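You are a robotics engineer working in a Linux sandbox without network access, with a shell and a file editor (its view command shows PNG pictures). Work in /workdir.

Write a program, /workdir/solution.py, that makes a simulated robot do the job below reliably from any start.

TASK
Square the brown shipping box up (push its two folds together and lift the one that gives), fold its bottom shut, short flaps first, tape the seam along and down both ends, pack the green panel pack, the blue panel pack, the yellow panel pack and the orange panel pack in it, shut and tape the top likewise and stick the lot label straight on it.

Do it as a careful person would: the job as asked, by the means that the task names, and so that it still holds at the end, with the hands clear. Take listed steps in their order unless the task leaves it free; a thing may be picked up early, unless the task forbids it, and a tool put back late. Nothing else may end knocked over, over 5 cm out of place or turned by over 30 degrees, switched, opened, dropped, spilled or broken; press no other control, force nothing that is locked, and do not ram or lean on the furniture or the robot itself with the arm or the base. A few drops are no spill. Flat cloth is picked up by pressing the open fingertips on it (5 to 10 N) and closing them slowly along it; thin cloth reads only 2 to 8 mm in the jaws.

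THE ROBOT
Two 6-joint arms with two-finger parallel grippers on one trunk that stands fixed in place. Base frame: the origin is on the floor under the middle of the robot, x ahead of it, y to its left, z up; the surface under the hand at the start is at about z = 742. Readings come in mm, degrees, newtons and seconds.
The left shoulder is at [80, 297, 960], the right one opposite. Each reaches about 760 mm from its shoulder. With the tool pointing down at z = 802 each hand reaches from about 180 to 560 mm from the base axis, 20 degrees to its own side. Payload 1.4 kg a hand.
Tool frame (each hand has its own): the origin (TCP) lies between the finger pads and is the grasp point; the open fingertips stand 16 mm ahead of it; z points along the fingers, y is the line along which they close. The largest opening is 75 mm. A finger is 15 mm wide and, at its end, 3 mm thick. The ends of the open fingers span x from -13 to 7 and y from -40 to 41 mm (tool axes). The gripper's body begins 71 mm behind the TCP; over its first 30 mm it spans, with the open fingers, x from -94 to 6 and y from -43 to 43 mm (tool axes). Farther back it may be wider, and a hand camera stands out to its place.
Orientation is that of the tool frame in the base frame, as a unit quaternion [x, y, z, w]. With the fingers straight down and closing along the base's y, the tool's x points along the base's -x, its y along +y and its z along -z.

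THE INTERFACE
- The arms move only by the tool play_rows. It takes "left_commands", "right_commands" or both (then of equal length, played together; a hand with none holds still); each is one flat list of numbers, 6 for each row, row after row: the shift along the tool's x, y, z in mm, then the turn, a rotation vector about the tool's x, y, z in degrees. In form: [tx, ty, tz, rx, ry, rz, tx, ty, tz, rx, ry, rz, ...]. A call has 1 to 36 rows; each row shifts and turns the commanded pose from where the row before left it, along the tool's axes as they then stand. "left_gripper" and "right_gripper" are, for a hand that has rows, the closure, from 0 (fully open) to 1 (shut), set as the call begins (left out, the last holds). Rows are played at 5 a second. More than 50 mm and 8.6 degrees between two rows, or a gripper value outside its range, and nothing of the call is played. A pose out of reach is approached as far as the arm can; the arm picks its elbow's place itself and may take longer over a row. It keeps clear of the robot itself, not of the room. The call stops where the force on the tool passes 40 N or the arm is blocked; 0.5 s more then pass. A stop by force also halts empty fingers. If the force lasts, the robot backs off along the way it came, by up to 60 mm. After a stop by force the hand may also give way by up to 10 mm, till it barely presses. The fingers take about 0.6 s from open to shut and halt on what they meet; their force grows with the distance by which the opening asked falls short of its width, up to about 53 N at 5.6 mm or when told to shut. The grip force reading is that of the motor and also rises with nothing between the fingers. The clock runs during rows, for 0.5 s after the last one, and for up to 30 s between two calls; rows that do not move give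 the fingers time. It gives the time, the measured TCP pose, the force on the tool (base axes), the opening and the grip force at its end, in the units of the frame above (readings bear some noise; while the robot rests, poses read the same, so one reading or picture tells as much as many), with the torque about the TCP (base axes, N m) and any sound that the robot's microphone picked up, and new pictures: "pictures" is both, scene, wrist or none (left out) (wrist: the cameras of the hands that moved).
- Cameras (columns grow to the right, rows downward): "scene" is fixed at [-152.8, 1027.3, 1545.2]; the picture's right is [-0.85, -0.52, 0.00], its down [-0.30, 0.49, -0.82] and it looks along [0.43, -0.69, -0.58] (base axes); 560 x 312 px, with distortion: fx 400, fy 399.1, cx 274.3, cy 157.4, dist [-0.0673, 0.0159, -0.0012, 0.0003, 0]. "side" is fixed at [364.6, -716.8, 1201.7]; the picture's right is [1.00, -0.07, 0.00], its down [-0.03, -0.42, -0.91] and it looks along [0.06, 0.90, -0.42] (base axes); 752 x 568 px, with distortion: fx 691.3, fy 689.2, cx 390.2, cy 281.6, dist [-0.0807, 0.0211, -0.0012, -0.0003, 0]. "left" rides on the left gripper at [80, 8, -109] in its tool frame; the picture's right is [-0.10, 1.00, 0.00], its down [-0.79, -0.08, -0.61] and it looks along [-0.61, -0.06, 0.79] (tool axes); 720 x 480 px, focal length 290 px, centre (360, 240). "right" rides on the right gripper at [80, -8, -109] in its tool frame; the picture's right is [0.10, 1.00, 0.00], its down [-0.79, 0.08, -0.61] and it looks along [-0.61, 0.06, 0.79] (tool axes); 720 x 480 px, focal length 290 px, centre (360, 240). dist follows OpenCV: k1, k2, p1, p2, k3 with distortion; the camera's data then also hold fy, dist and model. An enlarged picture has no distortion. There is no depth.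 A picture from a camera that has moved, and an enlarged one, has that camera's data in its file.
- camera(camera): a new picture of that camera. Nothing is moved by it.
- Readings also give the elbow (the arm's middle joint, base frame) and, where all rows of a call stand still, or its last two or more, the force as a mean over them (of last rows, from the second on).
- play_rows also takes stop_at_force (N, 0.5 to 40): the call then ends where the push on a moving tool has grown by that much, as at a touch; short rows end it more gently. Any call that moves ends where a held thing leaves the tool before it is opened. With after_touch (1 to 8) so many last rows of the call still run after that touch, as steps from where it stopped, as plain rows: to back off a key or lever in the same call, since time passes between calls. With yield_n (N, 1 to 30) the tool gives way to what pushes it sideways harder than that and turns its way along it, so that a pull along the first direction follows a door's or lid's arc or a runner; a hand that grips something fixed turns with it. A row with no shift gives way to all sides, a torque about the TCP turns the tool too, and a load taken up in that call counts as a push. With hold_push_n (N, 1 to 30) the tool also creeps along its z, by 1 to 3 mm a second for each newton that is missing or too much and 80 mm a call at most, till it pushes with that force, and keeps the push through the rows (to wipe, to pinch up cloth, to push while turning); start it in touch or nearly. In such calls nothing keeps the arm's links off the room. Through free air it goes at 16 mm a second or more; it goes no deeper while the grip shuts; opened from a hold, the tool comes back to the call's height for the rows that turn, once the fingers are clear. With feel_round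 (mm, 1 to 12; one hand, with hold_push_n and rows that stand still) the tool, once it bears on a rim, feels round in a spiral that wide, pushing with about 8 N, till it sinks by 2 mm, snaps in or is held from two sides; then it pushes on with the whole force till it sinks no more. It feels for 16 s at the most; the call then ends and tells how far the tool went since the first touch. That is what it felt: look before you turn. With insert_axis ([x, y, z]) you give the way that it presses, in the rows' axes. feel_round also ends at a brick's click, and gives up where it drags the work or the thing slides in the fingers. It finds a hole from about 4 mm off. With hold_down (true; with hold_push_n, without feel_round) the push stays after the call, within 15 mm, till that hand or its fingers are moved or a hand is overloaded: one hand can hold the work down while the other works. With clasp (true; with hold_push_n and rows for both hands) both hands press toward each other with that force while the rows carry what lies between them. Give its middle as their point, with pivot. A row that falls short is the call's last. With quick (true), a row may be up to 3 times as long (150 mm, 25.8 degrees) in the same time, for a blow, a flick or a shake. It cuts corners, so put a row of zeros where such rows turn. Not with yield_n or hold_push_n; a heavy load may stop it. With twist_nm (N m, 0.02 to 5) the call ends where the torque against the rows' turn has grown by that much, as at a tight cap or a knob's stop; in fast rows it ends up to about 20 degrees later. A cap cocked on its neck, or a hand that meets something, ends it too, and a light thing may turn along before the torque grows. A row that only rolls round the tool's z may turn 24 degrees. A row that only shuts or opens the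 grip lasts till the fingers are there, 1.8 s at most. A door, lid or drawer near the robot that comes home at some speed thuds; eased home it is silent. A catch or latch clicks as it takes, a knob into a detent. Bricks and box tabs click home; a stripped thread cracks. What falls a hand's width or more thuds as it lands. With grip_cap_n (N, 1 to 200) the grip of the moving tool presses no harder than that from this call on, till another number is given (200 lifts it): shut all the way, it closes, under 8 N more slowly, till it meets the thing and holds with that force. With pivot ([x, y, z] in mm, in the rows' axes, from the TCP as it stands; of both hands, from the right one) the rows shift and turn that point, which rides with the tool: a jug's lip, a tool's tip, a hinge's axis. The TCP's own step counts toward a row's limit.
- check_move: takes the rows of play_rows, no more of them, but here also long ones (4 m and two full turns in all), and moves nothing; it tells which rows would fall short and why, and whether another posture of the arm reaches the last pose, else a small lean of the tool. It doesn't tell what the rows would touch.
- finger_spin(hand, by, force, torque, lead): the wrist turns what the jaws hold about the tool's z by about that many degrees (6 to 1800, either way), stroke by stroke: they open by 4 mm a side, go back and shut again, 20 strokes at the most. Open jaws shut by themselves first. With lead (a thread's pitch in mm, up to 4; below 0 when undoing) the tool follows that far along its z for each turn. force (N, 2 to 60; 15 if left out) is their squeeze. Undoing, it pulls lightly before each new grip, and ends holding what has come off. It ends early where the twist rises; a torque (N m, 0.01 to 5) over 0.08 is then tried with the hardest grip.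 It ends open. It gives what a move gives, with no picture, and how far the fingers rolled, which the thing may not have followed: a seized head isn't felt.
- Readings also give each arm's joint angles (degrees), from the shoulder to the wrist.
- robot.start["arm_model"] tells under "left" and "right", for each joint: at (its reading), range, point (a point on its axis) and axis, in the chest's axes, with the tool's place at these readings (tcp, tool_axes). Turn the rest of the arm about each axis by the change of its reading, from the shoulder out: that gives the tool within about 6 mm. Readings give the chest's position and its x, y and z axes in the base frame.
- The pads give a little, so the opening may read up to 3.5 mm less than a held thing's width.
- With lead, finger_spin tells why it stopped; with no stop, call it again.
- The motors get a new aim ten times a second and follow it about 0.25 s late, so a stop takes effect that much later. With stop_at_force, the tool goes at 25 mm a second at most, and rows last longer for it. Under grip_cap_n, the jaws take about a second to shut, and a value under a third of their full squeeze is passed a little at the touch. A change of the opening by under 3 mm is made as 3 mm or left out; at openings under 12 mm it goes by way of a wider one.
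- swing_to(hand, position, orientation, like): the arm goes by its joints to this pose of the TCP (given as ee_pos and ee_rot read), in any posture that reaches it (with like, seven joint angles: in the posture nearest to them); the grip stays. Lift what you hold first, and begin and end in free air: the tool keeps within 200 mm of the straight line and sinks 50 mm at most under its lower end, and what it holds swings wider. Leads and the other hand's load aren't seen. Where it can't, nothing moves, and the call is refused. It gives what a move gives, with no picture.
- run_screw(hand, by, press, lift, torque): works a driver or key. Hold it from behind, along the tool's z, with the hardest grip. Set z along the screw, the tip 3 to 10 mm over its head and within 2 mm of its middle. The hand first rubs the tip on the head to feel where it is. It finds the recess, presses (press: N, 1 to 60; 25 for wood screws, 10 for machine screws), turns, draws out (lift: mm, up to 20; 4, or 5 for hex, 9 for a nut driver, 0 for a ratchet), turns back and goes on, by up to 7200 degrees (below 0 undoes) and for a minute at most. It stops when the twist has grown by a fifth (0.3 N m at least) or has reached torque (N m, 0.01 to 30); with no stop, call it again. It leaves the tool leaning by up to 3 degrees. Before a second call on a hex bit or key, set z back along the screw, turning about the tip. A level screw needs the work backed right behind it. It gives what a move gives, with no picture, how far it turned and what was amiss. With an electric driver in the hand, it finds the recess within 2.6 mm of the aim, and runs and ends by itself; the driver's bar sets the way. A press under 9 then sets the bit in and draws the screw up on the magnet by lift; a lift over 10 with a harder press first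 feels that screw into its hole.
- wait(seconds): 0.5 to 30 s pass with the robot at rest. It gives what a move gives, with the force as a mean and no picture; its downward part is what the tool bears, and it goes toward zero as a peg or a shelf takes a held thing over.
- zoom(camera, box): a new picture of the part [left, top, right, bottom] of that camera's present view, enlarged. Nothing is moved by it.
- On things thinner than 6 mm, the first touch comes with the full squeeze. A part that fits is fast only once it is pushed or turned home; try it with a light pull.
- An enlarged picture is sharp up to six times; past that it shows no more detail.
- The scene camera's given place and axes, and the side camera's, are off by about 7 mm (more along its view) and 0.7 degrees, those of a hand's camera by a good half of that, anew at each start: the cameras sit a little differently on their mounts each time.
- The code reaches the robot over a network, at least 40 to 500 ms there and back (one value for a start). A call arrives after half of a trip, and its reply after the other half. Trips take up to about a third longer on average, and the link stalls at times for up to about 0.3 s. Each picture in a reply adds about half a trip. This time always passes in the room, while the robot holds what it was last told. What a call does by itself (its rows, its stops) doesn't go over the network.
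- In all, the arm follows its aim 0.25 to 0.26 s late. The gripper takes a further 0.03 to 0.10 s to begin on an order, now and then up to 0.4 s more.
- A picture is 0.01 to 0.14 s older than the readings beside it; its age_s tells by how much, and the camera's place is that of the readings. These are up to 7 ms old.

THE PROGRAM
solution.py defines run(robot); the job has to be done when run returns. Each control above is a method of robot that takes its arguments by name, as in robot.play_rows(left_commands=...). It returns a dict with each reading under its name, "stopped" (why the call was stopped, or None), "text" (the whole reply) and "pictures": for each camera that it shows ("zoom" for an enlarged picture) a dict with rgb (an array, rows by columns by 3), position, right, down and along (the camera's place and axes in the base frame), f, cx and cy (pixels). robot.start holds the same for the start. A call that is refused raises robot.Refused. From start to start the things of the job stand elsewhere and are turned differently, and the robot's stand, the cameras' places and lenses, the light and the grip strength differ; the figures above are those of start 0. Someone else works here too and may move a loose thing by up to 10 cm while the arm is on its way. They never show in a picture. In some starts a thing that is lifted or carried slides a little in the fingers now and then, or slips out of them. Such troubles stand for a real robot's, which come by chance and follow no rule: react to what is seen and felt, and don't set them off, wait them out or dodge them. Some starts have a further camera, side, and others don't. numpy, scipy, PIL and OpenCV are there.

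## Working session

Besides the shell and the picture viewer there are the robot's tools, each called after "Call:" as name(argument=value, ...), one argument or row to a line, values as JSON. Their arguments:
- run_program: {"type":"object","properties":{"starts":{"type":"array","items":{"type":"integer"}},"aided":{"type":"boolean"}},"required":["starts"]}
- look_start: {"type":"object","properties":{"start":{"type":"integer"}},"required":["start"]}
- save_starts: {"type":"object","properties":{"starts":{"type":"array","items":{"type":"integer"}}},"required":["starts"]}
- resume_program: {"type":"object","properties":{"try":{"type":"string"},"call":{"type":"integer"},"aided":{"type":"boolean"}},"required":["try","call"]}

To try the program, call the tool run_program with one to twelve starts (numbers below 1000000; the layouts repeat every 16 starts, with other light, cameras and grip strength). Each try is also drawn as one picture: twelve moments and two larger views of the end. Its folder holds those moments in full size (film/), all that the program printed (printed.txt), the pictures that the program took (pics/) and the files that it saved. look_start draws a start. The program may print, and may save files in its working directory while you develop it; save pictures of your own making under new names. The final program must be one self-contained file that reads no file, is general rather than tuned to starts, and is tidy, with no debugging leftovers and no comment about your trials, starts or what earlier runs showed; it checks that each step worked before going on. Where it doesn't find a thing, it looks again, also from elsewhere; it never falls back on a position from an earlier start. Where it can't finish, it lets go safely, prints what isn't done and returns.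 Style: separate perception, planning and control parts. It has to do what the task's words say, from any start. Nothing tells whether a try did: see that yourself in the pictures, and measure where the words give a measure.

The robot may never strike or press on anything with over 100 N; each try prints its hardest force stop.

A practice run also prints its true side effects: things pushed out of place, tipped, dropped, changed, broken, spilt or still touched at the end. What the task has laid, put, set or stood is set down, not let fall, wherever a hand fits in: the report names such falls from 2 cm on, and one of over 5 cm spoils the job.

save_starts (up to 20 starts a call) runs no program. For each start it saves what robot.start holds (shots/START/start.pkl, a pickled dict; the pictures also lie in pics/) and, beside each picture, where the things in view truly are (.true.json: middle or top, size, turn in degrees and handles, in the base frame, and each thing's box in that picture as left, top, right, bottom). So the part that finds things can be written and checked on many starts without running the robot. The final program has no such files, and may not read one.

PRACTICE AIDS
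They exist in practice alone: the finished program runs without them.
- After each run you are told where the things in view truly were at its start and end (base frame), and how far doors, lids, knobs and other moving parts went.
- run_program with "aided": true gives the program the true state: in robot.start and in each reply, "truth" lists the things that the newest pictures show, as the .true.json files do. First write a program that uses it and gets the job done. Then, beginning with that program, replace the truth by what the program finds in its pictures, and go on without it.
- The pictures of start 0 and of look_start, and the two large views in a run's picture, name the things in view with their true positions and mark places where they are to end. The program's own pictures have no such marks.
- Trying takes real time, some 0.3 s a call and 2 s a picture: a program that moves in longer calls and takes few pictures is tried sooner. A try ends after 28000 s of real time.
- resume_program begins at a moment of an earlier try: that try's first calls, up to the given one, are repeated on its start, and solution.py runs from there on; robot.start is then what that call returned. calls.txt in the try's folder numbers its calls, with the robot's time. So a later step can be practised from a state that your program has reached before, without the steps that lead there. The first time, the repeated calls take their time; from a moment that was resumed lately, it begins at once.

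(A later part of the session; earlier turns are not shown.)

```bash
cd /workdir && cat src/10_geometry.py src/20_arm.py src/30_view.py
```

```text
import itertools
import re

import cv2
import numpy as np
from scipy.spatial.distance import cdist
from scipy.spatial.transform import Rotation

# ======================================================================================
# Geometry (mm and degrees, base frame)
# ======================================================================================

EX, EY, EZ = np.eye(3)
HANDS = ('left', 'right')
SIDE = {'left': 1, 'right': -1}
OTHER = {'left': 'right', 'right': 'left'}
TABLE_Z = 740.0
MAT_Z = 742.0


class Failure(Exception):
    """A step cannot be completed."""


def vec(*values):
    return np.array(values, float)


def unit(v):
    v = np.asarray(v, float)
    return v / np.linalg.norm(v)


def cosd(a):
    return np.cos(np.radians(a))


def sind(a):
    return np.sin(np.radians(a))


def wrap(angle, period=360.0):
    return (angle + period / 2) % period - period / 2


def heading(v):
    return float(np.degrees(np.arctan2(v[1], v[0])))


def level(angle):
    """Horizontal unit vector with this heading."""
    return vec(cosd(angle), sind(angle), 0)


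def skew(v):
    """Cross-product matrix of one vector or of many."""
    v = np.asarray(v, float)
    m = np.zeros(v.shape + (3,))
    m[..., 0, 1], m[..., 0, 2], m[..., 1, 2] = -v[..., 2], v[..., 1], -v[..., 0]
    return m - np.swapaxes(m, -1, -2)


def from_rotvec(v):
    return cv2.Rodrigues(np.radians(np.asarray(v, float)))[0]


def to_rotvec(R):
    return np.degrees(cv2.Rodrigues(np.ascontiguousarray(R))[0].ravel())


def turn(axis, angle):
    return from_rotvec(unit(axis) * angle)


def axes(z, x):
    """Rotation with this z axis and an x axis as near to x as can be."""
    z = unit(z)
    x = unit(np.asarray(x, float) - z * (z @ x))
    return np.column_stack([x, np.cross(z, x), z])


DOWN = axes(-EZ, -EX)


class Pose:
    """A rigid frame; `a @ b` composes frames or maps points."""

    def __init__(self, p=(0, 0, 0), R=np.eye(3)):
        self.p, self.R = np.array(p, float), np.array(R, float)

    def __matmul__(self, other):
        if isinstance(other, Pose):
            return Pose(self.p + self.R @ other.p, self.R @ other.R)
        return np.asarray(other, float) @ self.R.T + self.p

    def inv(self):
        return Pose(-self.R.T @ self.p, self.R.T)

    def moved(self, shift):
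        return Pose(self.p + shift, self.R)

    def turned(self, axis, angle, about):
        R = turn(axis, angle)
        return Pose(about + R @ (self.p - about), R @ self.R)

    def blend(self, other, part):
        return Pose(self.p + (other.p - self.p) * part, self.R @ from_rotvec(to_rotvec(self.R.T @ other.R) * part))

    def gap(self, other):
        """Distance and angle to another frame."""
        return np.linalg.norm(other.p - self.p), np.linalg.norm(to_rotvec(self.R.T @ other.R))


def flat_pose(centre, yaw):
    return Pose(centre, turn(EZ, yaw))


# ======================================================================================
# Arm kinematics
# ======================================================================================

JOINT_RANGE = np.array([[-148, 173], [-88, 118], [2, 166], [-88, 88], [2, 178], [-118, 118]], float)
JOINT_FLEX = vec(0, .05, .03, .4, .6, .2)       # degrees per N m
JOINT_GIVE = vec(.716, .716, .716, 5.73, 5.73, 5.73)       # degrees per N m by which a motor trails its command
JOINT_PLAY = vec(0, 0, 0, .1, .1, .06)          # degrees, taken up by gravity
UPPER_ARM, FOREARM, WRIST_LINK, HAND_LENGTH, HAND_OFFSET = 264.0, np.hypot(60, 245), 74.1, 166.25, 44.0
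CAMERA_MOUNT = {
    'left': Pose((81.2, 9.15, -110.05), axes((-.6092, -.059, .7908), (-.0967, .9953, 0))),
    'right': Pose((80.1, -7.85, -109.2), axes((-.6091, .0602, .7908), (.098, .9952, 0)))}


class Arm:
    """One arm: its nominal kinematics, and how far the real one departs from its readings."""

    def __init__(self, hand):
        self.hand, s = hand, SIDE[hand]
        self.side = s
        self.points = np.array([[60, 300 * s, 919.1], [80, 300 * s, 960], [80, 300 * s, 1224], [20, 300 * s, 1469],
                                [-19.5, 300 * s, 1543.1], [20, 264.8 * s, 1543.1]])
        self.axes = np.array([[0, 0, -s], [0, 1, 0], [0, 1, 0], [0, 1, 0], [-s, 0, 0], [0, 1, 0]], float)
        self.zero_tool = Pose((64, 133.8 * s, 1543.1), axes((0, -s, 0), EX))
        self.errors = np.zeros(15)      # joint offsets (6), base shift (3), camera shift (3), camera turn (3)

    def chain(self, q):
        """Nominal tool pose, and a point on and the direction of each joint's axis."""
        R, t, points, directions = np.eye(3), np.zeros(3), [], []
        for point, axis, angle in zip(self.points, self.axes, q):
            points.append(R @ point + t)
            directions.append(R @ axis)
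            R = R @ from_rotvec(axis * angle)
            t = points[-1] - R @ point
        return Pose(t, R) @ self.zero_tool, np.array(points), np.array(directions)

    def forward(self, q):
        return self.chain(q)[0]

    def inverse(self, pose):
        """Nominal joint angles (elbow up) and the arm's spare length; below 0 is out of reach."""
        s = self.side
        wrist = pose.p - HAND_OFFSET * pose.R[:, 0] - HAND_LENGTH * pose.R[:, 2] - vec(60, 300 * s, 960)
        azimuth = heading(wrist)
        x, _, z = (turn(EZ, -azimuth) @ pose.R).T
        pitch = np.degrees(np.arctan2(z[0], z[2]))
        pitch += 360 * (pitch < -70)
        out = np.hypot(wrist[0], wrist[1]) - 20 - WRIST_LINK * sind(pitch)
        up = wrist[2] - WRIST_LINK * cosd(pitch)
        span = np.hypot(out, up)
        bend = np.arccos(np.clip((span ** 2 - UPPER_ARM ** 2 - FOREARM ** 2) / (2 * UPPER_ARM * FOREARM), -1, 1))
        shoulder = np.degrees(np.arctan2(out, up) - np.arctan2(FOREARM * np.sin(bend), UPPER_ARM + FOREARM * np.cos(bend)))
        elbow = np.degrees(bend + np.arctan2(60, 245))
        x0 = vec(cosd(pitch), 0, -sind(pitch))
        q = vec(-s * azimuth, shoulder, elbow, pitch - shoulder - elbow, np.degrees(np.arccos(np.clip(-s * z[1], -1, 1))),
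                -s * np.degrees(np.arctan2(np.cross(x0, x) @ z, x0 @ x)))
        return q, UPPER_ARM + FOREARM - span

    def bend(self, q):
        """True minus read joint angles: offsets, and flex and play under the arm's own weight."""
        tool, points, directions = self.chain(q)
        wrist = tool @ (-HAND_OFFSET, 0, -HAND_LENGTH)
        centres = np.array([points[0], (points[1] + points[2]) / 2, (points[2] + points[3]) / 2, (points[3] + wrist) / 2,
                            wrist, tool @ (-36, 0, -91)])
        weights = vec(0, 12.2, 8.3, 4.5, 3.4, 4.9)
        lever = np.cumsum((weights[:, None] * centres)[::-1], 0)[::-1] - np.cumsum(weights[::-1])[::-1, None] * points
        torque = (lever[:, 0] * directions[:, 1] - lever[:, 1] * directions[:, 0]) / 1000
        return self.errors[:6] + JOINT_FLEX * torque + JOINT_PLAY * np.tanh(torque / .03)

    def torques(self, q, forces):
        """Joint torques from outside forces, each given as (point in the tool frame, force)."""
        tool, points, directions = self.chain(q)
        return sum(((np.cross(tool @ at - points, force) * directions).sum(1) / 1000 for at, force in forces), np.zeros(6))

    def correction(self, q, torques=0):
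        """The motion that takes anything read on the hand at these angles to its true place."""
        return self.forward(q + self.bend(q) + JOINT_FLEX * torques).moved(self.errors[6:9]) @ self.forward(q).inv()

    def mount(self):
        nominal = CAMERA_MOUNT[self.hand]
        return Pose(nominal.p + self.errors[9:12], from_rotvec(self.errors[12:15]) @ nominal.R)

    def angles_for(self, pose, forces=()):
        """The angles to ask for so that the tool truly has this pose under these forces, and their margin to the limits."""
        true, spare = self.inverse(pose.moved(-self.errors[6:9]))
        q = true - self.bend(true)
        if forces:
            q = q - (JOINT_FLEX + JOINT_GIVE) * self.torques(true, forces)
        return q, min((q - JOINT_RANGE[:, 0]).min(), (JOINT_RANGE[:, 1] - q).min(), spare / 2)

    def pose_at(self, q, forces=()):
        """Where the tool truly comes to rest when these angles are asked for."""
        true = q
        for _ in range(3):
            true = q + self.bend(true) + (JOINT_FLEX + JOINT_GIVE) * self.torques(true, forces)
        return self.forward(true).moved(self.errors[6:9])


# ======================================================================================
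# Perception: pictures
# ======================================================================================


class View:
    """A hand camera's picture, placed where that camera truly was."""

    def __init__(self, picture, arm, q, opening, torques=0):
        self.rgb, self.arm, self.q, self.opening, self.torques = picture['rgb'], arm, q, opening, torques
        self.f, self.centre = picture['f'], vec(picture['cx'], picture['cy']) - .5
        self.read = Pose(picture['position'], axes(picture['along'], picture['right']))
        self.place()

    def place(self):
        """Applies the arm's present calibration."""
        self.tool = self.arm.correction(self.q, self.torques) @ self.read @ CAMERA_MOUNT[self.arm.hand].inv()
        self.pose = self.tool @ self.arm.mount()

    def project(self, points):
        """Pixels and depths of points."""
        d = (np.asarray(points, float) - self.pose.p) @ self.pose.R
        return self.centre + self.f * d[..., :2] / np.maximum(d[..., 2:], 1), d[..., 2]

    def rays(self, pixels):
        xy = (np.asarray(pixels, float) - self.centre) / self.f
        d = np.concatenate([xy, np.ones_like(xy[..., :1])], -1) @ self.pose.R.T
        return d / np.linalg.norm(d, axis=-1, keepdims=True)

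    def on_level(self, pixels, z):
        """Where the pixels' rays meet the level z."""
        d = self.rays(pixels)
        return self.pose.p + d * (z - self.pose.p[2]) / np.minimum(d[..., 2:], -1e-3)

    def clear(self):
        """Mask of the pixels that the hand's own gripper does not cover."""
        mask = np.ones(self.rgb.shape[:2], np.uint8)
        half = self.opening / 2
        parts = [[(x, s * (half + y), z) for x, y, z in
                  ((11, -2, 19), (11, 7, 19), (-14, -2, 19), (-14, 7, 19), (-94, -2, -66), (9, -2, -66), (9, 26, -66), (-94, 26, -66))]
                 for s in (-1, 1)]
        parts.append([(x, y, z) for x in (-96, 10) for y in (-52, 52) for z in (-60, -125)])
        for part in parts:
            pixels = self.project(self.tool @ np.array(part))[0]
            cv2.fillConvexPoly(mask, cv2.convexHull(np.clip(pixels, -9000, 9000).astype(np.int32)), 0)
        return mask

    def sample(self, image, pixels, interpolation=cv2.INTER_LINEAR):
        return cv2.remap(image, pixels.astype(np.float32), None, interpolation)
```

```bash
cd /workdir && cat src/40_calibration.py src/60_clearance.py
```

```text
# ======================================================================================
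# Perception: calibrating the arms from their own pictures
# ======================================================================================

CALIBRATION_POSTURES = [[-24, 32, 86, 80, 64, 7], [18, 1, 120, 24, 81, -17], [-8, 27, 93, 83, 33, -80],
                        [-1, 23, 91, 74, 48, -100], [33, 2, 81, 84, 105, -105], [20, 4, 149, -50, 70, -72],
                        [48, -8, 136, 19, 137, 35], [-8, 4, 146, -31, 32, 90], [16, -2, 77, 51, 75, 94],
                        [-13, 28, 103, 62, 34, 67]]
ERROR_SPREAD = np.r_[[.5] * 3, [3] * 3, 15, 8, 6, [2.5] * 3, [.3] * 3]
VIEW_SLACK = np.r_[[.6] * 3, [.1] * 3]
FINGERTIP_MARKS = np.array([[6.2, -39.2, 15.5], [6.2, 39.2, 15.5]])
TIP_SPREAD = .8


def find_features(view):
    grey = cv2.cvtColor(view.rgb, cv2.COLOR_RGB2GRAY)
    keys, codes = cv2.SIFT_create(1500, contrastThreshold=.015).detectAndCompute(grey, view.clear() * 255)
    if codes is None:
        return np.zeros((0, 2)), np.zeros((0, 128), np.float32)
    return np.array([k.pt for k in keys]) - .25, np.sqrt(codes / codes.sum(1, keepdims=True))


def match_features(a, b, found_a, found_b, gate, ratio):
    """Index pairs of features that look alike and lie within `gate` radians of their epipolar planes."""
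    normals = np.cross(b.pose.p - a.pose.p, a.rays(found_a[0]))
    normals /= np.linalg.norm(normals, axis=1, keepdims=True)
    likeness = found_a[1] @ found_b[1].T
    likeness[np.abs(normals @ b.rays(found_b[0]).T) > gate] = 0
    best = likeness.argmax(1)
    two = np.sqrt(np.maximum(2 - 2 * np.partition(likeness, -2, axis=1)[:, -2:], 0))
    first = np.nonzero((two[:, 1] < np.minimum(ratio * two[:, 0], .55)) & (likeness.argmax(0)[best] == np.arange(len(best))))[0]
    second = best[first]
    if len(first) < 12:
        return []
    kept = cv2.findEssentialMat((found_a[0][first] - a.centre) / a.f, (found_b[0][second] - b.centre) / b.f,
                                np.eye(3), cv2.RANSAC, .999, 1.2 / a.f)[1]
    if kept is None or kept.sum() < 12:
        return []
    return list(zip(first[kept[:, 0] > 0], second[kept[:, 0] > 0]))


def build_tracks(views, found, gate, ratio):
    """Scene points, and their sightings as (view index, point index, pixel) arrays."""
    parent = {}

    def root(node):
        while parent.setdefault(node, node) != node:
            node = parent[node]
        return node

    for i, j in itertools.combinations(range(len(views)), 2):
        if min(len(found[i][0]), len(found[j][0])) > 12:
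            for m, n in match_features(views[i], views[j], found[i], found[j], gate, ratio):
                parent[root((i, m))] = root((j, n))
    groups = {}
    for node in list(parent):
        groups.setdefault(root(node), []).append(node)
    points, sightings = [], []
    for group in groups.values():
        if len(group) < 3 or len({i for i, _ in group}) < .8 * len(group):
            continue
        rays = np.array([views[i].rays(found[i][0][m]) for i, m in group])
        origins = np.array([views[i].pose.p for i, _ in group])
        across = np.eye(3) - rays[:, :, None] * rays[:, None, :]
        if np.linalg.eigvalsh(across.sum(0))[0] < .006 * len(group):
            continue
        point = np.linalg.solve(across.sum(0), np.einsum('nij,nj->i', across, origins))
        if ((point - origins) * rays).sum(1).min() > 80:
            sightings += [(i, len(points), *found[i][0][m]) for i, m in group]
            points.append(point)
    if len(points) < 40:
        raise Failure('the hand cameras see too little to calibrate the arms')
    sightings = np.array(sightings)
    return np.array(points), sightings[:, 0].astype(int), sightings[:, 1].astype(int), sightings[:, 2:]


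def find_fingertips(views):
    """Pixels of the two open fingertips: they alone stay dark in all of one camera's views."""
    bright = np.percentile([v.rgb[170:270, 250:470].max(2) for v in views], 85, axis=0).astype(np.float32)
    bright = cv2.resize(bright, None, fx=4, fy=4)
    dark = bright < (np.percentile(bright, 5) + np.median(bright)) / 2
    labels = cv2.connectedComponents(cv2.morphologyEx(dark.astype(np.uint8), cv2.MORPH_OPEN, np.ones((5, 5))))[1]
    tips = []
    for column in (274, 456):
        label = labels[-20, (column - 250) * 4]
        rows, columns = np.nonzero(labels == label)
        top = rows < rows.min() + 12
        if label == 0 or not 8 < top.sum() / 16 < 30:
            return None
        tips.append([250 + (columns[top].mean() + .5) / 4 - .5, 170 + rows.min() / 4 - .5])
    return np.array(tips)


def error_sensitivity(arm, q, camera=True):
    """How the camera (or the tool) shifts and turns with each of the arm's errors."""
    tool, points, directions = arm.chain(q + arm.bend(q))
    at = (tool @ arm.mount()).p if camera else tool.p
    J = np.zeros((6, 15))
    J[:3, :6], J[3:, :6] = np.radians(np.cross(directions, at - points)).T, directions.T
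    J[:3, 6:9] = np.eye(3)
    if camera:
        J[:3, 9:12] = J[3:, 12:15] = tool.R
    return J


def arm_evidence(arm, view, tips):
    """Weighted residuals and Jacobian of what is known about one arm's errors apart from the scene."""
    residuals, rows = [arm.errors / ERROR_SPREAD], [np.diag(1 / ERROR_SPREAD)]
    usual = Pose((380, 150 * arm.side, 800), DOWN)
    q = arm.inverse(usual)[0]
    residuals.append(((arm.correction(q) @ usual).p - usual.p) / 5)
    rows.append(error_sensitivity(arm, q, camera=False)[:3] / 5)
    if tips is not None:
        mount = arm.mount()
        for mark, pixel in zip(FINGERTIP_MARKS, tips):
            x, y, z = mount.inv() @ mark
            slope = view.f / z * np.array([[1, 0, -x / z], [0, 1, -y / z]]) @ mount.R.T
            residuals.append((view.centre + view.f * vec(x, y) / z - pixel) / TIP_SPREAD)
            rows.append(np.hstack([np.zeros((2, 9)), -slope, np.radians(slope @ skew(mark - mount.p))]) / TIP_SPREAD)
    return np.concatenate(residuals), np.vstack(rows)


def adjust_bundle(arms, views, tips, tracks, scales):
    """Fits the arms' errors and the scene points to the sightings; returns the points and pixel errors."""
    points, view_of, point_of, pixels = tracks
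    size, slack = 30 + 6 * len(views), np.zeros((len(views), 6))
    for scale in scales:
        link = np.zeros((6 * len(views), size))
        for i, view in enumerate(views):
            view.place()
            view.pose = Pose(view.pose.p + slack[i, :3], from_rotvec(slack[i, 3:]) @ view.pose.R)
            start = 15 * HANDS.index(view.arm.hand)
            link[6 * i:6 * i + 6, start:start + 15] = error_sensitivity(view.arm, view.q)
        link[:, 30:] = np.eye(6 * len(views))
        R = np.array([v.pose.R for v in views])[view_of]
        d = points[point_of] - np.array([v.pose.p for v in views])[view_of]
        local = np.einsum('nji,nj->ni', R, d)
        depth = np.maximum(local[:, 2:], 20)
        miss = views[0].centre + views[0].f * local[:, :2] / depth - pixels
        error = np.linalg.norm(miss, axis=1)
        weight = 2 / np.sqrt(1 + (error / scale) ** 2)
        by_point = np.concatenate([np.tile(np.eye(2), (len(d), 1, 1)), -(local[:, :2] / depth)[:, :, None]], 2)
        by_point = (views[0].f * weight / depth[:, 0])[:, None, None] * by_point @ R.transpose(0, 2, 1)
        by_view = np.concatenate([-by_point, np.radians(by_point @ skew(d))], 2)
        miss = (miss * weight[:, None])[:, :, None]
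        Hp, gp = np.tile(1e-4 * np.eye(3), (len(points), 1, 1)), np.zeros((len(points), 3, 1))
        Hv, gv = np.zeros((len(views), 6, 6)), np.zeros((len(views), 6, 1))
        mixed = np.zeros((len(points), len(views), 6, 3))
        for total, index, left, right in ((Hp, point_of, by_point, by_point), (gp, point_of, by_point, miss),
                                          (Hv, view_of, by_view, by_view), (gv, view_of, by_view, miss),
                                          (mixed, (point_of, view_of), by_view, by_point)):
            np.add.at(total, index, left.transpose(0, 2, 1) @ right)
        mixed = mixed.reshape(len(points), -1, 3)
        Hp_inverse = np.linalg.inv(Hp)
        reduced = mixed @ Hp_inverse
        H = -np.tensordot(reduced, mixed, ([0, 2], [0, 2]))
        for i in range(len(views)):
            H[6 * i:6 * i + 6, 6 * i:6 * i + 6] += Hv[i]
        H, g = link.T @ H @ link, link.T @ (gv.ravel() - (reduced @ gp).sum(0).ravel())
        firmness = np.tile(VIEW_SLACK ** -2, len(views))
        H[30:, 30:] += np.diag(firmness)
        g[30:] += firmness * slack.ravel()
        for k, hand in enumerate(HANDS):
            residual, J = arm_evidence(arms[hand], views[0], tips[hand])
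            H[15 * k:15 * k + 15, 15 * k:15 * k + 15] += J.T @ J
            g[15 * k:15 * k + 15] += J.T @ residual
        step = -np.linalg.solve(H, g)
        points = points - (Hp_inverse @ (gp + mixed.transpose(0, 2, 1) @ (link @ step)[:, None]))[:, :, 0]
        for k, hand in enumerate(HANDS):
            arms[hand].errors += step[15 * k:15 * k + 15]
        slack += step[30:].reshape(-1, 6)
    return points, error


def calibrate_arms(arms, views):
    """Finds both arms' errors from pictures of the still scene; returns its points and whether the fit is sound."""
    found = [find_features(v) for v in views]
    tips = {h: find_fingertips([v for v in views if v.arm.hand == h]) for h in HANDS}
    adjust_bundle(arms, views, tips, build_tracks(views, found, .25, .75), (30, 20, 10, 5, 3, 2, 1.5, 1, 1))
    tracks = build_tracks(views, found, .012, .85)
    points, error = adjust_bundle(arms, views, tips, tracks, (3, 2, 1, .7, .5, .5, .5, .5))
    good = error < 1.5
    per_view = np.bincount(tracks[1], good, len(views))
    for view in views:
        view.place()
    sound = all(sum(n > 25 for n, v in zip(per_view, views) if v.arm.hand == h) >= 7 for h in HANDS)
    return points[np.bincount(tracks[2], good) >= 3], sound


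# ======================================================================================
# Planning: clearance and free routes
# ======================================================================================

ROUTE_MARGIN = 22.0


class Block:
    """A box-shaped obstacle."""

    def __init__(self, pose, size):
        self.pose, self.half = pose, np.asarray(size, float) / 2

    def corners(self):
        return self.pose @ (self.half * np.array(list(itertools.product((-1, 1), repeat=3))))


FURNITURE = [Block(Pose((500, 0, TABLE_Z - 100)), (1400, 2400, 200)), Block(Pose((0, 0, 860)), (300, 860, 100))]


def hand_spheres(opening):
    """The hand as spheres (x, y, z, radius) in the tool frame."""
    layers = ((12, (-9, 3), 4), (2, (-19, -8, 2), 5), (-12, (-31, -15, 0), 7), (-28, (-45, -24, -3), 9),
              (-44, (-60, -42, -23, -5), 11), (-58, (-76, -53, -30, -7), 13))
    fingers = [(x, side * (opening / 2 + .9 * r), z, r) for side in (-1, 1) for z, xs, r in layers for x in xs]
    body = [(x, y, -86, 19) for x in (-78, -55, -33, -10) for y in (-27, 0, 27)] + [(-44, 0, z, 34) for z in (-118, -142, -166)]
    camera = [(x, 0, -114, 10) for x in (10, 26, 42, 58)] + [(82, 0, -112, 22)]
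    return np.array(fingers + body + camera, float)


class Body:
    """An arm with its hand, and with what that holds, as spheres."""

    def __init__(self, arm, opening, load=None):
        self.arm = arm
        self.hand = hand_spheres(opening) if load is None else np.vstack([hand_spheres(opening), load])
        self.radii = np.r_[self.hand[:, 3], [36] * 4, [33] * 7, [45] * 6]

    def centres(self, q):
        tool, points, directions = self.arm.chain(q + self.arm.errors[:6])
        wrist = tool @ (-HAND_OFFSET, 0, -HAND_LENGTH)
        forearm = turn(directions[2], np.degrees(np.arctan2(60, 245))) @ (points[3] - points[2]) * 245 / FOREARM
        return self.arm.errors[6:9] + np.vstack([
            tool @ self.hand[:, :3], wrist + np.outer((50, 72), unit(points[4] - wrist)),
            points[3] + np.outer((-10, 10), directions[3]), points[3] - np.outer(np.linspace(.12, 1, 7), forearm),
            points[1] + np.outer(np.linspace(.25, 1, 6), points[2] - points[1])])

    def spheres(self, q):
        return np.column_stack([self.centres(q), self.radii])


class Space:
    """What a moving arm has to keep clear of: blocks, and spheres of the other arm."""

    def __init__(self, blocks, spheres=None):
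        blocks = FURNITURE + list(blocks)
        self.R, self.half = np.array([b.pose.R for b in blocks]), np.array([b.half for b in blocks])[:, None]
        self.origin = np.array([b.pose.p @ b.pose.R for b in blocks])[:, None]
        self.spheres = spheres

    def gaps(self, spheres):
        """Each sphere's distance to the nearest obstacle."""
        out = np.abs(spheres[:, :3] @ self.R - self.origin) - self.half
        gaps = (np.linalg.norm(np.maximum(out, 0), axis=2) + np.minimum(out.max(2), 0)).min(0)
        if self.spheres is not None:
            gaps = np.minimum(gaps, (cdist(spheres[:, :3], self.spheres[:, :3]) - self.spheres[:, 3]).min(1))
        return gaps - spheres[:, 3]

    def clearance(self, body, q):
        return self.gaps(body.spheres(q)).min()


def find_route(body, space, start, goal):
    """Joint angles to pass, in straight joint moves, so as to get from start to goal untouched."""
    ends = [(s[:, :3], space.gaps(s) - 2) for s in (body.spheres(start), body.spheres(goal))]
    weights = vec(7, 7, 6, 4, 3, 2)       # rough mm per degree

    def free(q):
        spheres = body.spheres(q)
        needs = [gaps + .25 * np.linalg.norm(spheres[:, :3] - centres, axis=1) for centres, gaps in ends]
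        return (space.gaps(spheres) >= np.minimum(np.minimum(*needs), ROUTE_MARGIN)).all()

    def passable(a, b):
        count = int(np.linalg.norm((b - a) * weights) / 14) + 1
        order = np.argsort(np.arange(count) * .618 % 1)[::-1]
        return all(free(a + (b - a) * (k + .5) / count) for k in order)

    def shortened(route):
        if len(route) < 3:
            return route
        skip = next(k for k in range(len(route) - 1, 0, -1) if k == 1 or passable(route[0], route[k]))
        return route[:1] + shortened(route[skip:])

    if passable(start, goal):
        return [goal]
    random = np.random.default_rng(0)
    trees = [[[start]], [[goal]]]
    for attempt in range(2500):
        grown, other = trees[attempt % 2], trees[1 - attempt % 2]
        spread = vec(15, 20, 20, 25, 25, 25) * random.uniform(.2, 1 + attempt / 300)
        aim = np.clip(start + (goal - start) * random.random() + spread * random.normal(size=6), *(JOINT_RANGE + (4, -4)).T)
        branch = min(grown, key=lambda b: np.linalg.norm((b[-1] - aim) * weights))
        new = branch[-1] + (aim - branch[-1]) * min(1, random.uniform(40, 200) / np.linalg.norm((aim - branch[-1]) * weights))
        if not (free(new) and passable(branch[-1], new)):
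            continue
        grown.append(branch + [new])
        for meeting in (other[0], min(other, key=lambda b: np.linalg.norm((b[-1] - new) * weights))):
            if passable(new, meeting[-1]):
                route = grown[-1] + meeting[::-1]
                return shortened(route[::-1] if attempt % 2 else route)[1:]
    raise Failure('no free way for the %s arm' % body.arm.hand)
```

```bash
cd /workdir && cat src/70_control.py build.py tools/dry.py tools/lib.py tools/layouts.py tools/last.sh
```

```text
# ======================================================================================
# Control: moving the hands
# ======================================================================================

ROWS_PER_CALL = 36
FINGERTIP = vec(0, 0, 16)


class Step:
    """A true tool pose, with the force that a point of the tool is to exert there."""

    def __init__(self, pose, push=(0, 0, 0), at=FINGERTIP):
        self.pose, self.push, self.at = pose, np.array(push, float), np.array(at, float)

    def blend(self, other, part):
        at = other.at if not self.push.any() else self.at if not other.push.any() else self.at + (other.at - self.at) * part
        return Step(self.pose.blend(other.pose, part), self.push + (other.push - self.push) * part, at)


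class Load:
    """What a hand holds: its weight, and its centre and bulk (spheres) in the tool frame."""

    def __init__(self, weight, centre, spheres):
        self.weight, self.centre, self.spheres = weight, np.array(centre, float), spheres


class Rig:
    """Moves the hands by their true poses and keeps the latest readings."""

    def __init__(self, robot):
        self.robot, self.reading = robot, robot.start
        self.arms = {hand: Arm(hand) for hand in HANDS}
        self.aim = {hand: self.read_pose(hand) for hand in HANDS}
        self.last = dict.fromkeys(HANDS)
        self.loads = dict.fromkeys(HANDS)
        self.unsure = dict.fromkeys(HANDS, False)

    def read_pose(self, hand):
        return Pose(self.reading[hand + '_ee_pos'], Rotation.from_quat(self.reading[hand + '_ee_rot']).as_matrix())

    def angles(self, hand):
        return np.array(self.reading[hand + '_joint angles'])[[0, 1, 3, 4, 5, 6]]

    def asked(self, hand):
        return self.arms[hand].inverse(self.aim[hand])[0]

    def opening(self, hand):
        return self.reading[hand + '_width']

    def force(self, hand):
        return np.array(self.reading.get(hand + '_mean force') or self.reading[hand + '_force'])

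    def torques(self, hand):
        """Outside torques on the joints, from how far the motors trail their command."""
        return np.clip((self.angles(hand) - self.asked(hand)) / JOINT_GIVE, -3, 3)

    def tool(self, hand):
        """Where the tool truly is."""
        return self.arms[hand].correction(self.angles(hand), self.torques(hand)) @ self.read_pose(hand)

    def weight(self, hand):
        load = self.loads[hand]
        return [(load.centre, -EZ * load.weight)] if load else []

    def target(self, hand):
        """The true pose that the present command stands for."""
        return self.last[hand].pose if self.last[hand] else self.arms[hand].pose_at(self.asked(hand), self.weight(hand))

    def angles_for(self, hand, step):
        step = step if isinstance(step, Step) else Step(step)
        return self.arms[hand].angles_for(step.pose, self.weight(hand) + [(step.at, -step.push)] * bool(step.push.any()))

    def view(self, hand, picture):
        return View(picture, self.arms[hand], self.angles(hand), self.opening(hand), self.torques(hand))

    def look(self, hand):
        return self.view(hand, self.robot.camera(camera=hand)['pictures'][hand])

    def play(self, commands, grips=None, **options):
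        """Plays commanded poses, one a row; returns False where the robot stopped short."""
        count = max(map(len, commands.values()))
        commands = {hand: poses + poses[-1:] * (count - len(poses)) for hand, poses in commands.items()}
        for first in range(0, count, ROWS_PER_CALL):
            parts = {hand: [self.aim[hand]] + poses[first:first + ROWS_PER_CALL] for hand, poses in commands.items()}
            arguments = {hand + '_gripper': float(grip) for hand, grip in (grips or {}).items() if grip is not None}
            for hand, poses in parts.items():
                steps = [a.inv() @ b for a, b in zip(poses, poses[1:])]
                arguments[hand + '_commands'] = [float(x) for step in steps for x in (*step.p, *to_rotvec(step.R))]
            self.reading = self.robot.play_rows(**arguments, **options)
            self.aim.update({hand: poses[-1] for hand, poses in parts.items()})
            short = [hand for hand in parts if self.reading['stopped'] or hand + ' hand out of reach' in self.reading['text']]
            for hand in short:
                self.aim[hand], self.last[hand], self.unsure[hand] = self.aim_after_stop(hand, parts[hand]), None, True
            if short:
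                return False
        return True

    def aim_after_stop(self, hand, poses):
        """A touch leaves the command on the rows' line, as far along as the tool got; other stops leave it at the tool."""
        if not self.reading['stopped']:
            arm, q = self.arms[hand], self.angles(hand)
            return arm.forward(q - JOINT_GIVE * arm.torques(q, self.weight(hand)))
        if 'now the measured one' in self.reading['stopped']:
            return self.read_pose(hand)
        named = re.search(r'row (\d+)', self.reading['stopped'])
        last = min(int(named.group(1)), len(poses) - 1) if named else len(poses) - 1
        first = max(last - 3, 0) if named else 0
        line = [poses[i].blend(poses[i + 1], part) for i in range(first, last) for part in np.linspace(0, 1, 11)]
        now = self.read_pose(hand)
        return min(line[::-1] or poses[:1], key=lambda pose: np.hypot(*(pose.gap(now) * vec(1, 3))))

    def resync(self, hand):
        """In free air: makes the robot's commanded pose the known one again."""
        aim = self.aim[hand]
        self.reading = self.robot.swing_to(hand=hand, position=aim.p.tolist(), orientation=Rotation.from_matrix(aim.R).as_quat().tolist(),
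                                           like=list(self.reading[hand + '_joint angles']))
        self.unsure[hand] = False

    def follow(self, paths, grips=None, step=30, spin=6, rest=0, **options):
        """Leads the hands through their waypoints together, `step` mm and `spin` degrees a row at most."""
        at = {hand: self.last[hand] or Step(self.target(hand)) for hand in paths}
        drift = {hand: self.asked(hand) - self.angles_for(hand, at[hand])[0] for hand in paths}
        commands = {hand: [] for hand in paths}
        for i in range(max(map(len, paths.values()))):
            to = {hand: path[min(i, len(path) - 1)] for hand, path in paths.items()}
            to = {hand: goal if isinstance(goal, Step) else Step(goal) for hand, goal in to.items()}
            count = 1
            for hand in paths:
                now, then = (commands[hand] or [self.aim[hand]])[-1], self.arms[hand].forward(self.angles_for(hand, to[hand])[0])
                count = max(count, int(np.ceil(np.max(now.gap(then) / vec(step, spin)))))
            for hand in paths:
                for part in np.arange(1, count + 1) / count:
                    q = self.angles_for(hand, at[hand].blend(to[hand], part))[0] + drift[hand] * (1 - part) * (i == 0)
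                    commands[hand].append(self.arms[hand].forward(q))
            at = to
        self.last.update(at)
        return self.play({hand: poses + poses[-1:] * rest for hand, poses in commands.items()}, grips, **options)

    def move(self, hand, *waypoints, grip=None, **options):
        return self.follow({hand: waypoints}, {hand: grip}, **options)

    def shift(self, hand, by, **options):
        return self.move(hand, self.target(hand).moved(by), **options)

    def grip(self, hand, closure, rows=3, **options):
        return self.play({hand: [self.aim[hand]] * rows}, {hand: closure}, **options)

    def sweep(self, routes, grips=None, pace=1.0, **options):
        """Leads the arms by their joints through lists of joint angles."""
        commands = {}
        for hand, route in routes.items():
            arm = self.arms[hand]
            commands[hand], at, self.last[hand] = [], self.asked(hand), None
            for q in route:
                probe = [arm.forward(at + (q - at) * part) for part in np.linspace(0, 1, 21)]
                count = int(np.ceil(max(1, 20 * np.max([a.gap(b) / vec(42, 8) / pace for a, b in zip(probe, probe[1:])]))))
                commands[hand] += [arm.forward(at + (q - at) * (k + 1) / count) for k in range(count)]
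                commands[hand] += commands[hand][-1:] * (q is not route[-1])
                at = q
        return self.play(commands, grips, **options)

    def body(self, hand, opening=None):
        return Body(self.arms[hand], self.opening(hand) if opening is None else opening, self.loads[hand] and self.loads[hand].spheres)

    def space(self, hand, blocks):
        """What this hand has to keep clear of: the blocks and the other arm."""
        other = OTHER[hand]
        return Space(blocks, self.body(other).spheres(self.angles(other)))

    def travel(self, hand, pose, blocks, grip=None, pace=1.0):
        """Takes a hand through free air to a pose."""
        arm = self.arms[hand]
        if self.unsure[hand]:
            self.resync(hand)
        opening = max(self.opening(hand), 0 if grip is None else 75 * (1 - grip))
        start = arm.angles_for(self.target(hand))[0]
        route = find_route(self.body(hand, opening), self.space(hand, blocks), start, arm.angles_for(pose)[0])
        return self.sweep({hand: [q - JOINT_GIVE * arm.torques(q, self.weight(hand)) for q in route[:-1]]
                           + [self.angles_for(hand, pose)[0]]}, {hand: grip}, pace)

    def settle(self, goals, tolerance=1.0, tries=3):
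        """Nudges resting hands until they are truly at their goals."""
        for _ in range(tries):
            off = {hand: goal for hand, goal in goals.items() if np.max(self.tool(hand).gap(goal) / vec(1, .7)) > tolerance}
            if not off:
                break
            nudged = {}
            for hand, goal in off.items():
                tool, target = self.tool(hand), self.target(hand)
                nudged[hand] = [Pose(target.p + goal.p - tool.p, goal.R @ tool.R.T @ target.R)]
            self.follow(nudged)


#!/usr/bin/env python3
# build.py [RUNNO[_start]:CALL] files...   -> solution.py = src/* + dev/harness.py + files, with the state of that moment embedded
import sys,glob,pickle,os
a=sys.argv[1:]; head='RESUME=None\n'
if ':' in a[0]:
    run,call=a.pop(0).split(':'); run,_,st=run.partition('_'); d=glob.glob(f'/workdir/runs/{int(run):03d}_start{st or "*"}')[0]
    log=pickle.load(open(d+'/log.pkl','rb')); e=[x for x in log if x['n']==int(call)][0]
    head='import pickle\nRESUME=pickle.loads(%r)\n'%pickle.dumps({k:e.get(k) for k in('n','aim','errors','read','mem','truth','extra')})
    print('resume',os.path.basename(d),call,e['what'])
src=sorted(glob.glob('/workdir/src/*.py'))
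open('/workdir/solution.py','w').write(head+''.join(open(f).read() for f in src+['/workdir/dev/harness.py']+a))
compile(open('/workdir/solution.py').read(),'solution.py','exec')
#!/usr/bin/env python3
# dry.py [start] : run solution.py against a kinematic mock (no physics)
import sys,pickle,os,numpy as np
sys.path.insert(0,'/workdir/tools'); from layouts import full
from scipy.spatial.transform import Rotation
N={}; exec(compile(open('/workdir/solution.py').read(),'solution.py','exec'),N)
st=int(sys.argv[1]) if len(sys.argv)>1 else 116
class Mock:
    class Refused(Exception): pass
    def __init__(s):
        s.start=pickle.load(open(f'/workdir/shots/{st}/start.pkl','rb')); R=N.get('RESUME')
        s.pics=s.start['pictures']; s.r=dict(R['read'] if R else s.start); s.t=s.r['time']
        if not R: s.start['truth']=list(full(st).values())
        s.arms={h:N['Arm'](h) for h in N['HANDS']}
        s.p={h:N['Pose'](*R['aim'][h]) if R else N['Pose'](s.r[h+'_ee_pos'],Rotation.from_quat(s.r[h+'_ee_rot']).as_matrix()) for h in N['HANDS']}
    def out(s):
        for h,p in s.p.items():
            q=s.arms[h].inverse(p)[0]
            s.r.update({h+'_ee_pos':list(p.p),h+'_ee_rot':list(Rotation.from_matrix(p.R).as_quat()),h+'_joint angles':list(np.insert(q,2,0))})
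        s.r.update(time=round(s.t,1),stopped=None,text='',pictures=dict(s.pics,zoom=s.pics['scene'],side=s.pics['scene'])); s.r.pop('truth',None); return dict(s.r)
    def play_rows(s,**k):
        for h in s.p:
            rows=np.array(k.get(h+'_commands',[])).reshape(-1,6)
            if len(rows): n=len(rows)
            for r in rows:
                m=3 if k.get('quick') else 1
                assert np.linalg.norm(r[:3])<=50*m and np.linalg.norm(r[3:])<=8.6*m,('row too long',r)
                s.p[h]=s.p[h]@N['Pose'](r[:3],N['from_rotvec'](r[3:]))
            if h+'_gripper' in k: s.r[h+'_width']=75*(1-k[h+'_gripper'])
        s.t+=.2*n+.7; return s.out()
    def swing_to(s,hand,position,orientation,like=None):
        s.p[hand]=N['Pose'](position,Rotation.from_quat(orientation).as_matrix()); return s.out()
    def __getattr__(s,n): return lambda **k: s.out()
N['calibrate_arms']=lambda arms,views:(np.zeros((0,3)),True)
os.makedirs('/tmp/dry',exist_ok=True); os.chdir('/tmp/dry'); m=Mock(); N['run'](m); print('dry time',round(m.t))
# offline helpers: exec the src modules, load logs, build Views
import glob,pickle,sys,os,json
RESUME=None
for _f in sorted(glob.glob('/workdir/src/*.py')): exec(compile(open(_f).read(),_f,'exec'))
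exec(open('/workdir/dev/harness.py').read())
from PIL import Image
def load(run,start='*'):
    return pickle.load(open(glob.glob(f'/workdir/runs/{int(run):03d}_start{start}')[0]+'/log.pkl','rb'))
def arms_of(errors):
    arms={h:Arm(h) for h in HANDS}
    for h in HANDS: arms[h].errors=np.array(errors[h],float)
    return arms
def views_of(log,arms=None):
    """{call: View} for hand pictures and their zooms"""
    arms=arms or arms_of(log[-1]['errors']); out={}; last=None
    for k,e in enumerate(log):
        if 'left_joint angles' in e: last=e
        elif last is None: last=e['read']
        for c,p in (e.get('pictures') or {}).items():
            h=c if c in HANDS else None
            if c=='zoom':
                h=[h for h in HANDS if np.linalg.norm(np.array(p['position'])-last[h+'_ee_pos'])<150]; h=h[0] if h else None
            if h: out[(e.get('n',k),c)]=View(p,arms[h],np.array(last[h+'_joint angles'])[[0,1,3,4,5,6]],last[h+'_width'])
    return out
def ortho(view,frame,xr,yr,res=.5):
    xs=np.arange(*xr,res); ys=np.arange(yr[1],yr[0],-res); X,Y=np.meshgrid(xs,ys)
    px,d=view.project(frame@np.stack([X,Y,0*X],-1)); px[d<5]=-10
    return view.sample(view.rgb,px)
def grid(img,xr,yr,res=.5,step=20):
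    img=img.copy()
    for x in range(int(np.ceil(xr[0]/step))*step,int(xr[1]),step):
        c=int((x-xr[0])/res); img[::3,c]=(0,255,255); cv2.putText(img,str(x),(c+1,10),0,.33,(255,255,0))
    for y in range(int(np.ceil(yr[0]/step))*step,int(yr[1]),step):
        r=int((yr[1]-y)/res)-1; img[r,::3]=(0,255,255); cv2.putText(img,str(y),(0,r-1),0,.33,(255,255,0))
    return img
def sheet(imgs,cols,out='/workdir/view/m.png',w=None):
    if w: imgs=[cv2.resize(i,(w,int(i.shape[0]*w/i.shape[1])),interpolation=cv2.INTER_AREA) for i in imgs]
    imgs=[np.dstack([i]*3) if i.ndim==2 else i for i in imgs]
    H=max(i.shape[0] for i in imgs); W=max(i.shape[1] for i in imgs); rows=-(-len(imgs)//cols)
    M=np.zeros((H*rows,W*cols,3),np.uint8)
    for k,i in enumerate(imgs): M[H*(k//cols):H*(k//cols)+i.shape[0],W*(k%cols):W*(k%cols)+i.shape[1]]=i
    Image.fromarray(M).save(out)
def triangulate(pairs):
    A=np.zeros((3,3)); b=np.zeros(3)
    for v,px in pairs:
        d=v.rays(px); P=np.eye(3)-np.outer(d,d); A+=P; b+=P@v.pose.p
    p=np.linalg.solve(A,b); return p,[round(float(np.linalg.norm(v.project(p)[0]-px)),1) for v,px in pairs]
import json,glob,math
def layout(s):
    T={}
    for f in glob.glob(f'/workdir/shots/{s}/pics/*.true.json'):
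        d=json.load(open(f))
        for t in (d if isinstance(d,list) else d['things']): T[t['name'].replace('brown shipping ','')]=t
    return T
def full(s):
    T={}
    for k in [s%16]+[k for k in range(116,136) if k%16==s%16]: T.update(layout(k))
    if 'box' not in T:
        w=T['box right wall']; vx,vy=-w['axis'][0],-w['axis'][1]; ux,uy=vy,-vx; c=w['centre']
        T['box']=dict(name='brown shipping box',centre=[c[0]-185*ux,c[1]-185*uy,744.],yaw=round(math.degrees(math.atan2(uy,ux))),tilt=0)
    return T
#!/bin/bash
# last.sh pattern cols width [first] [count] : montage of the newest run's pictures
d=${RUN:-$(ls -d /workdir/runs/*/ | tail -1)}
python3 /workdir/tools/montage.py /workdir/view/m.png $2 $3 $(ls $d/pics/*.png | grep -v '/000_' | grep -E "$1" | tail -n +${4:-1} | head -${5:-24})
```

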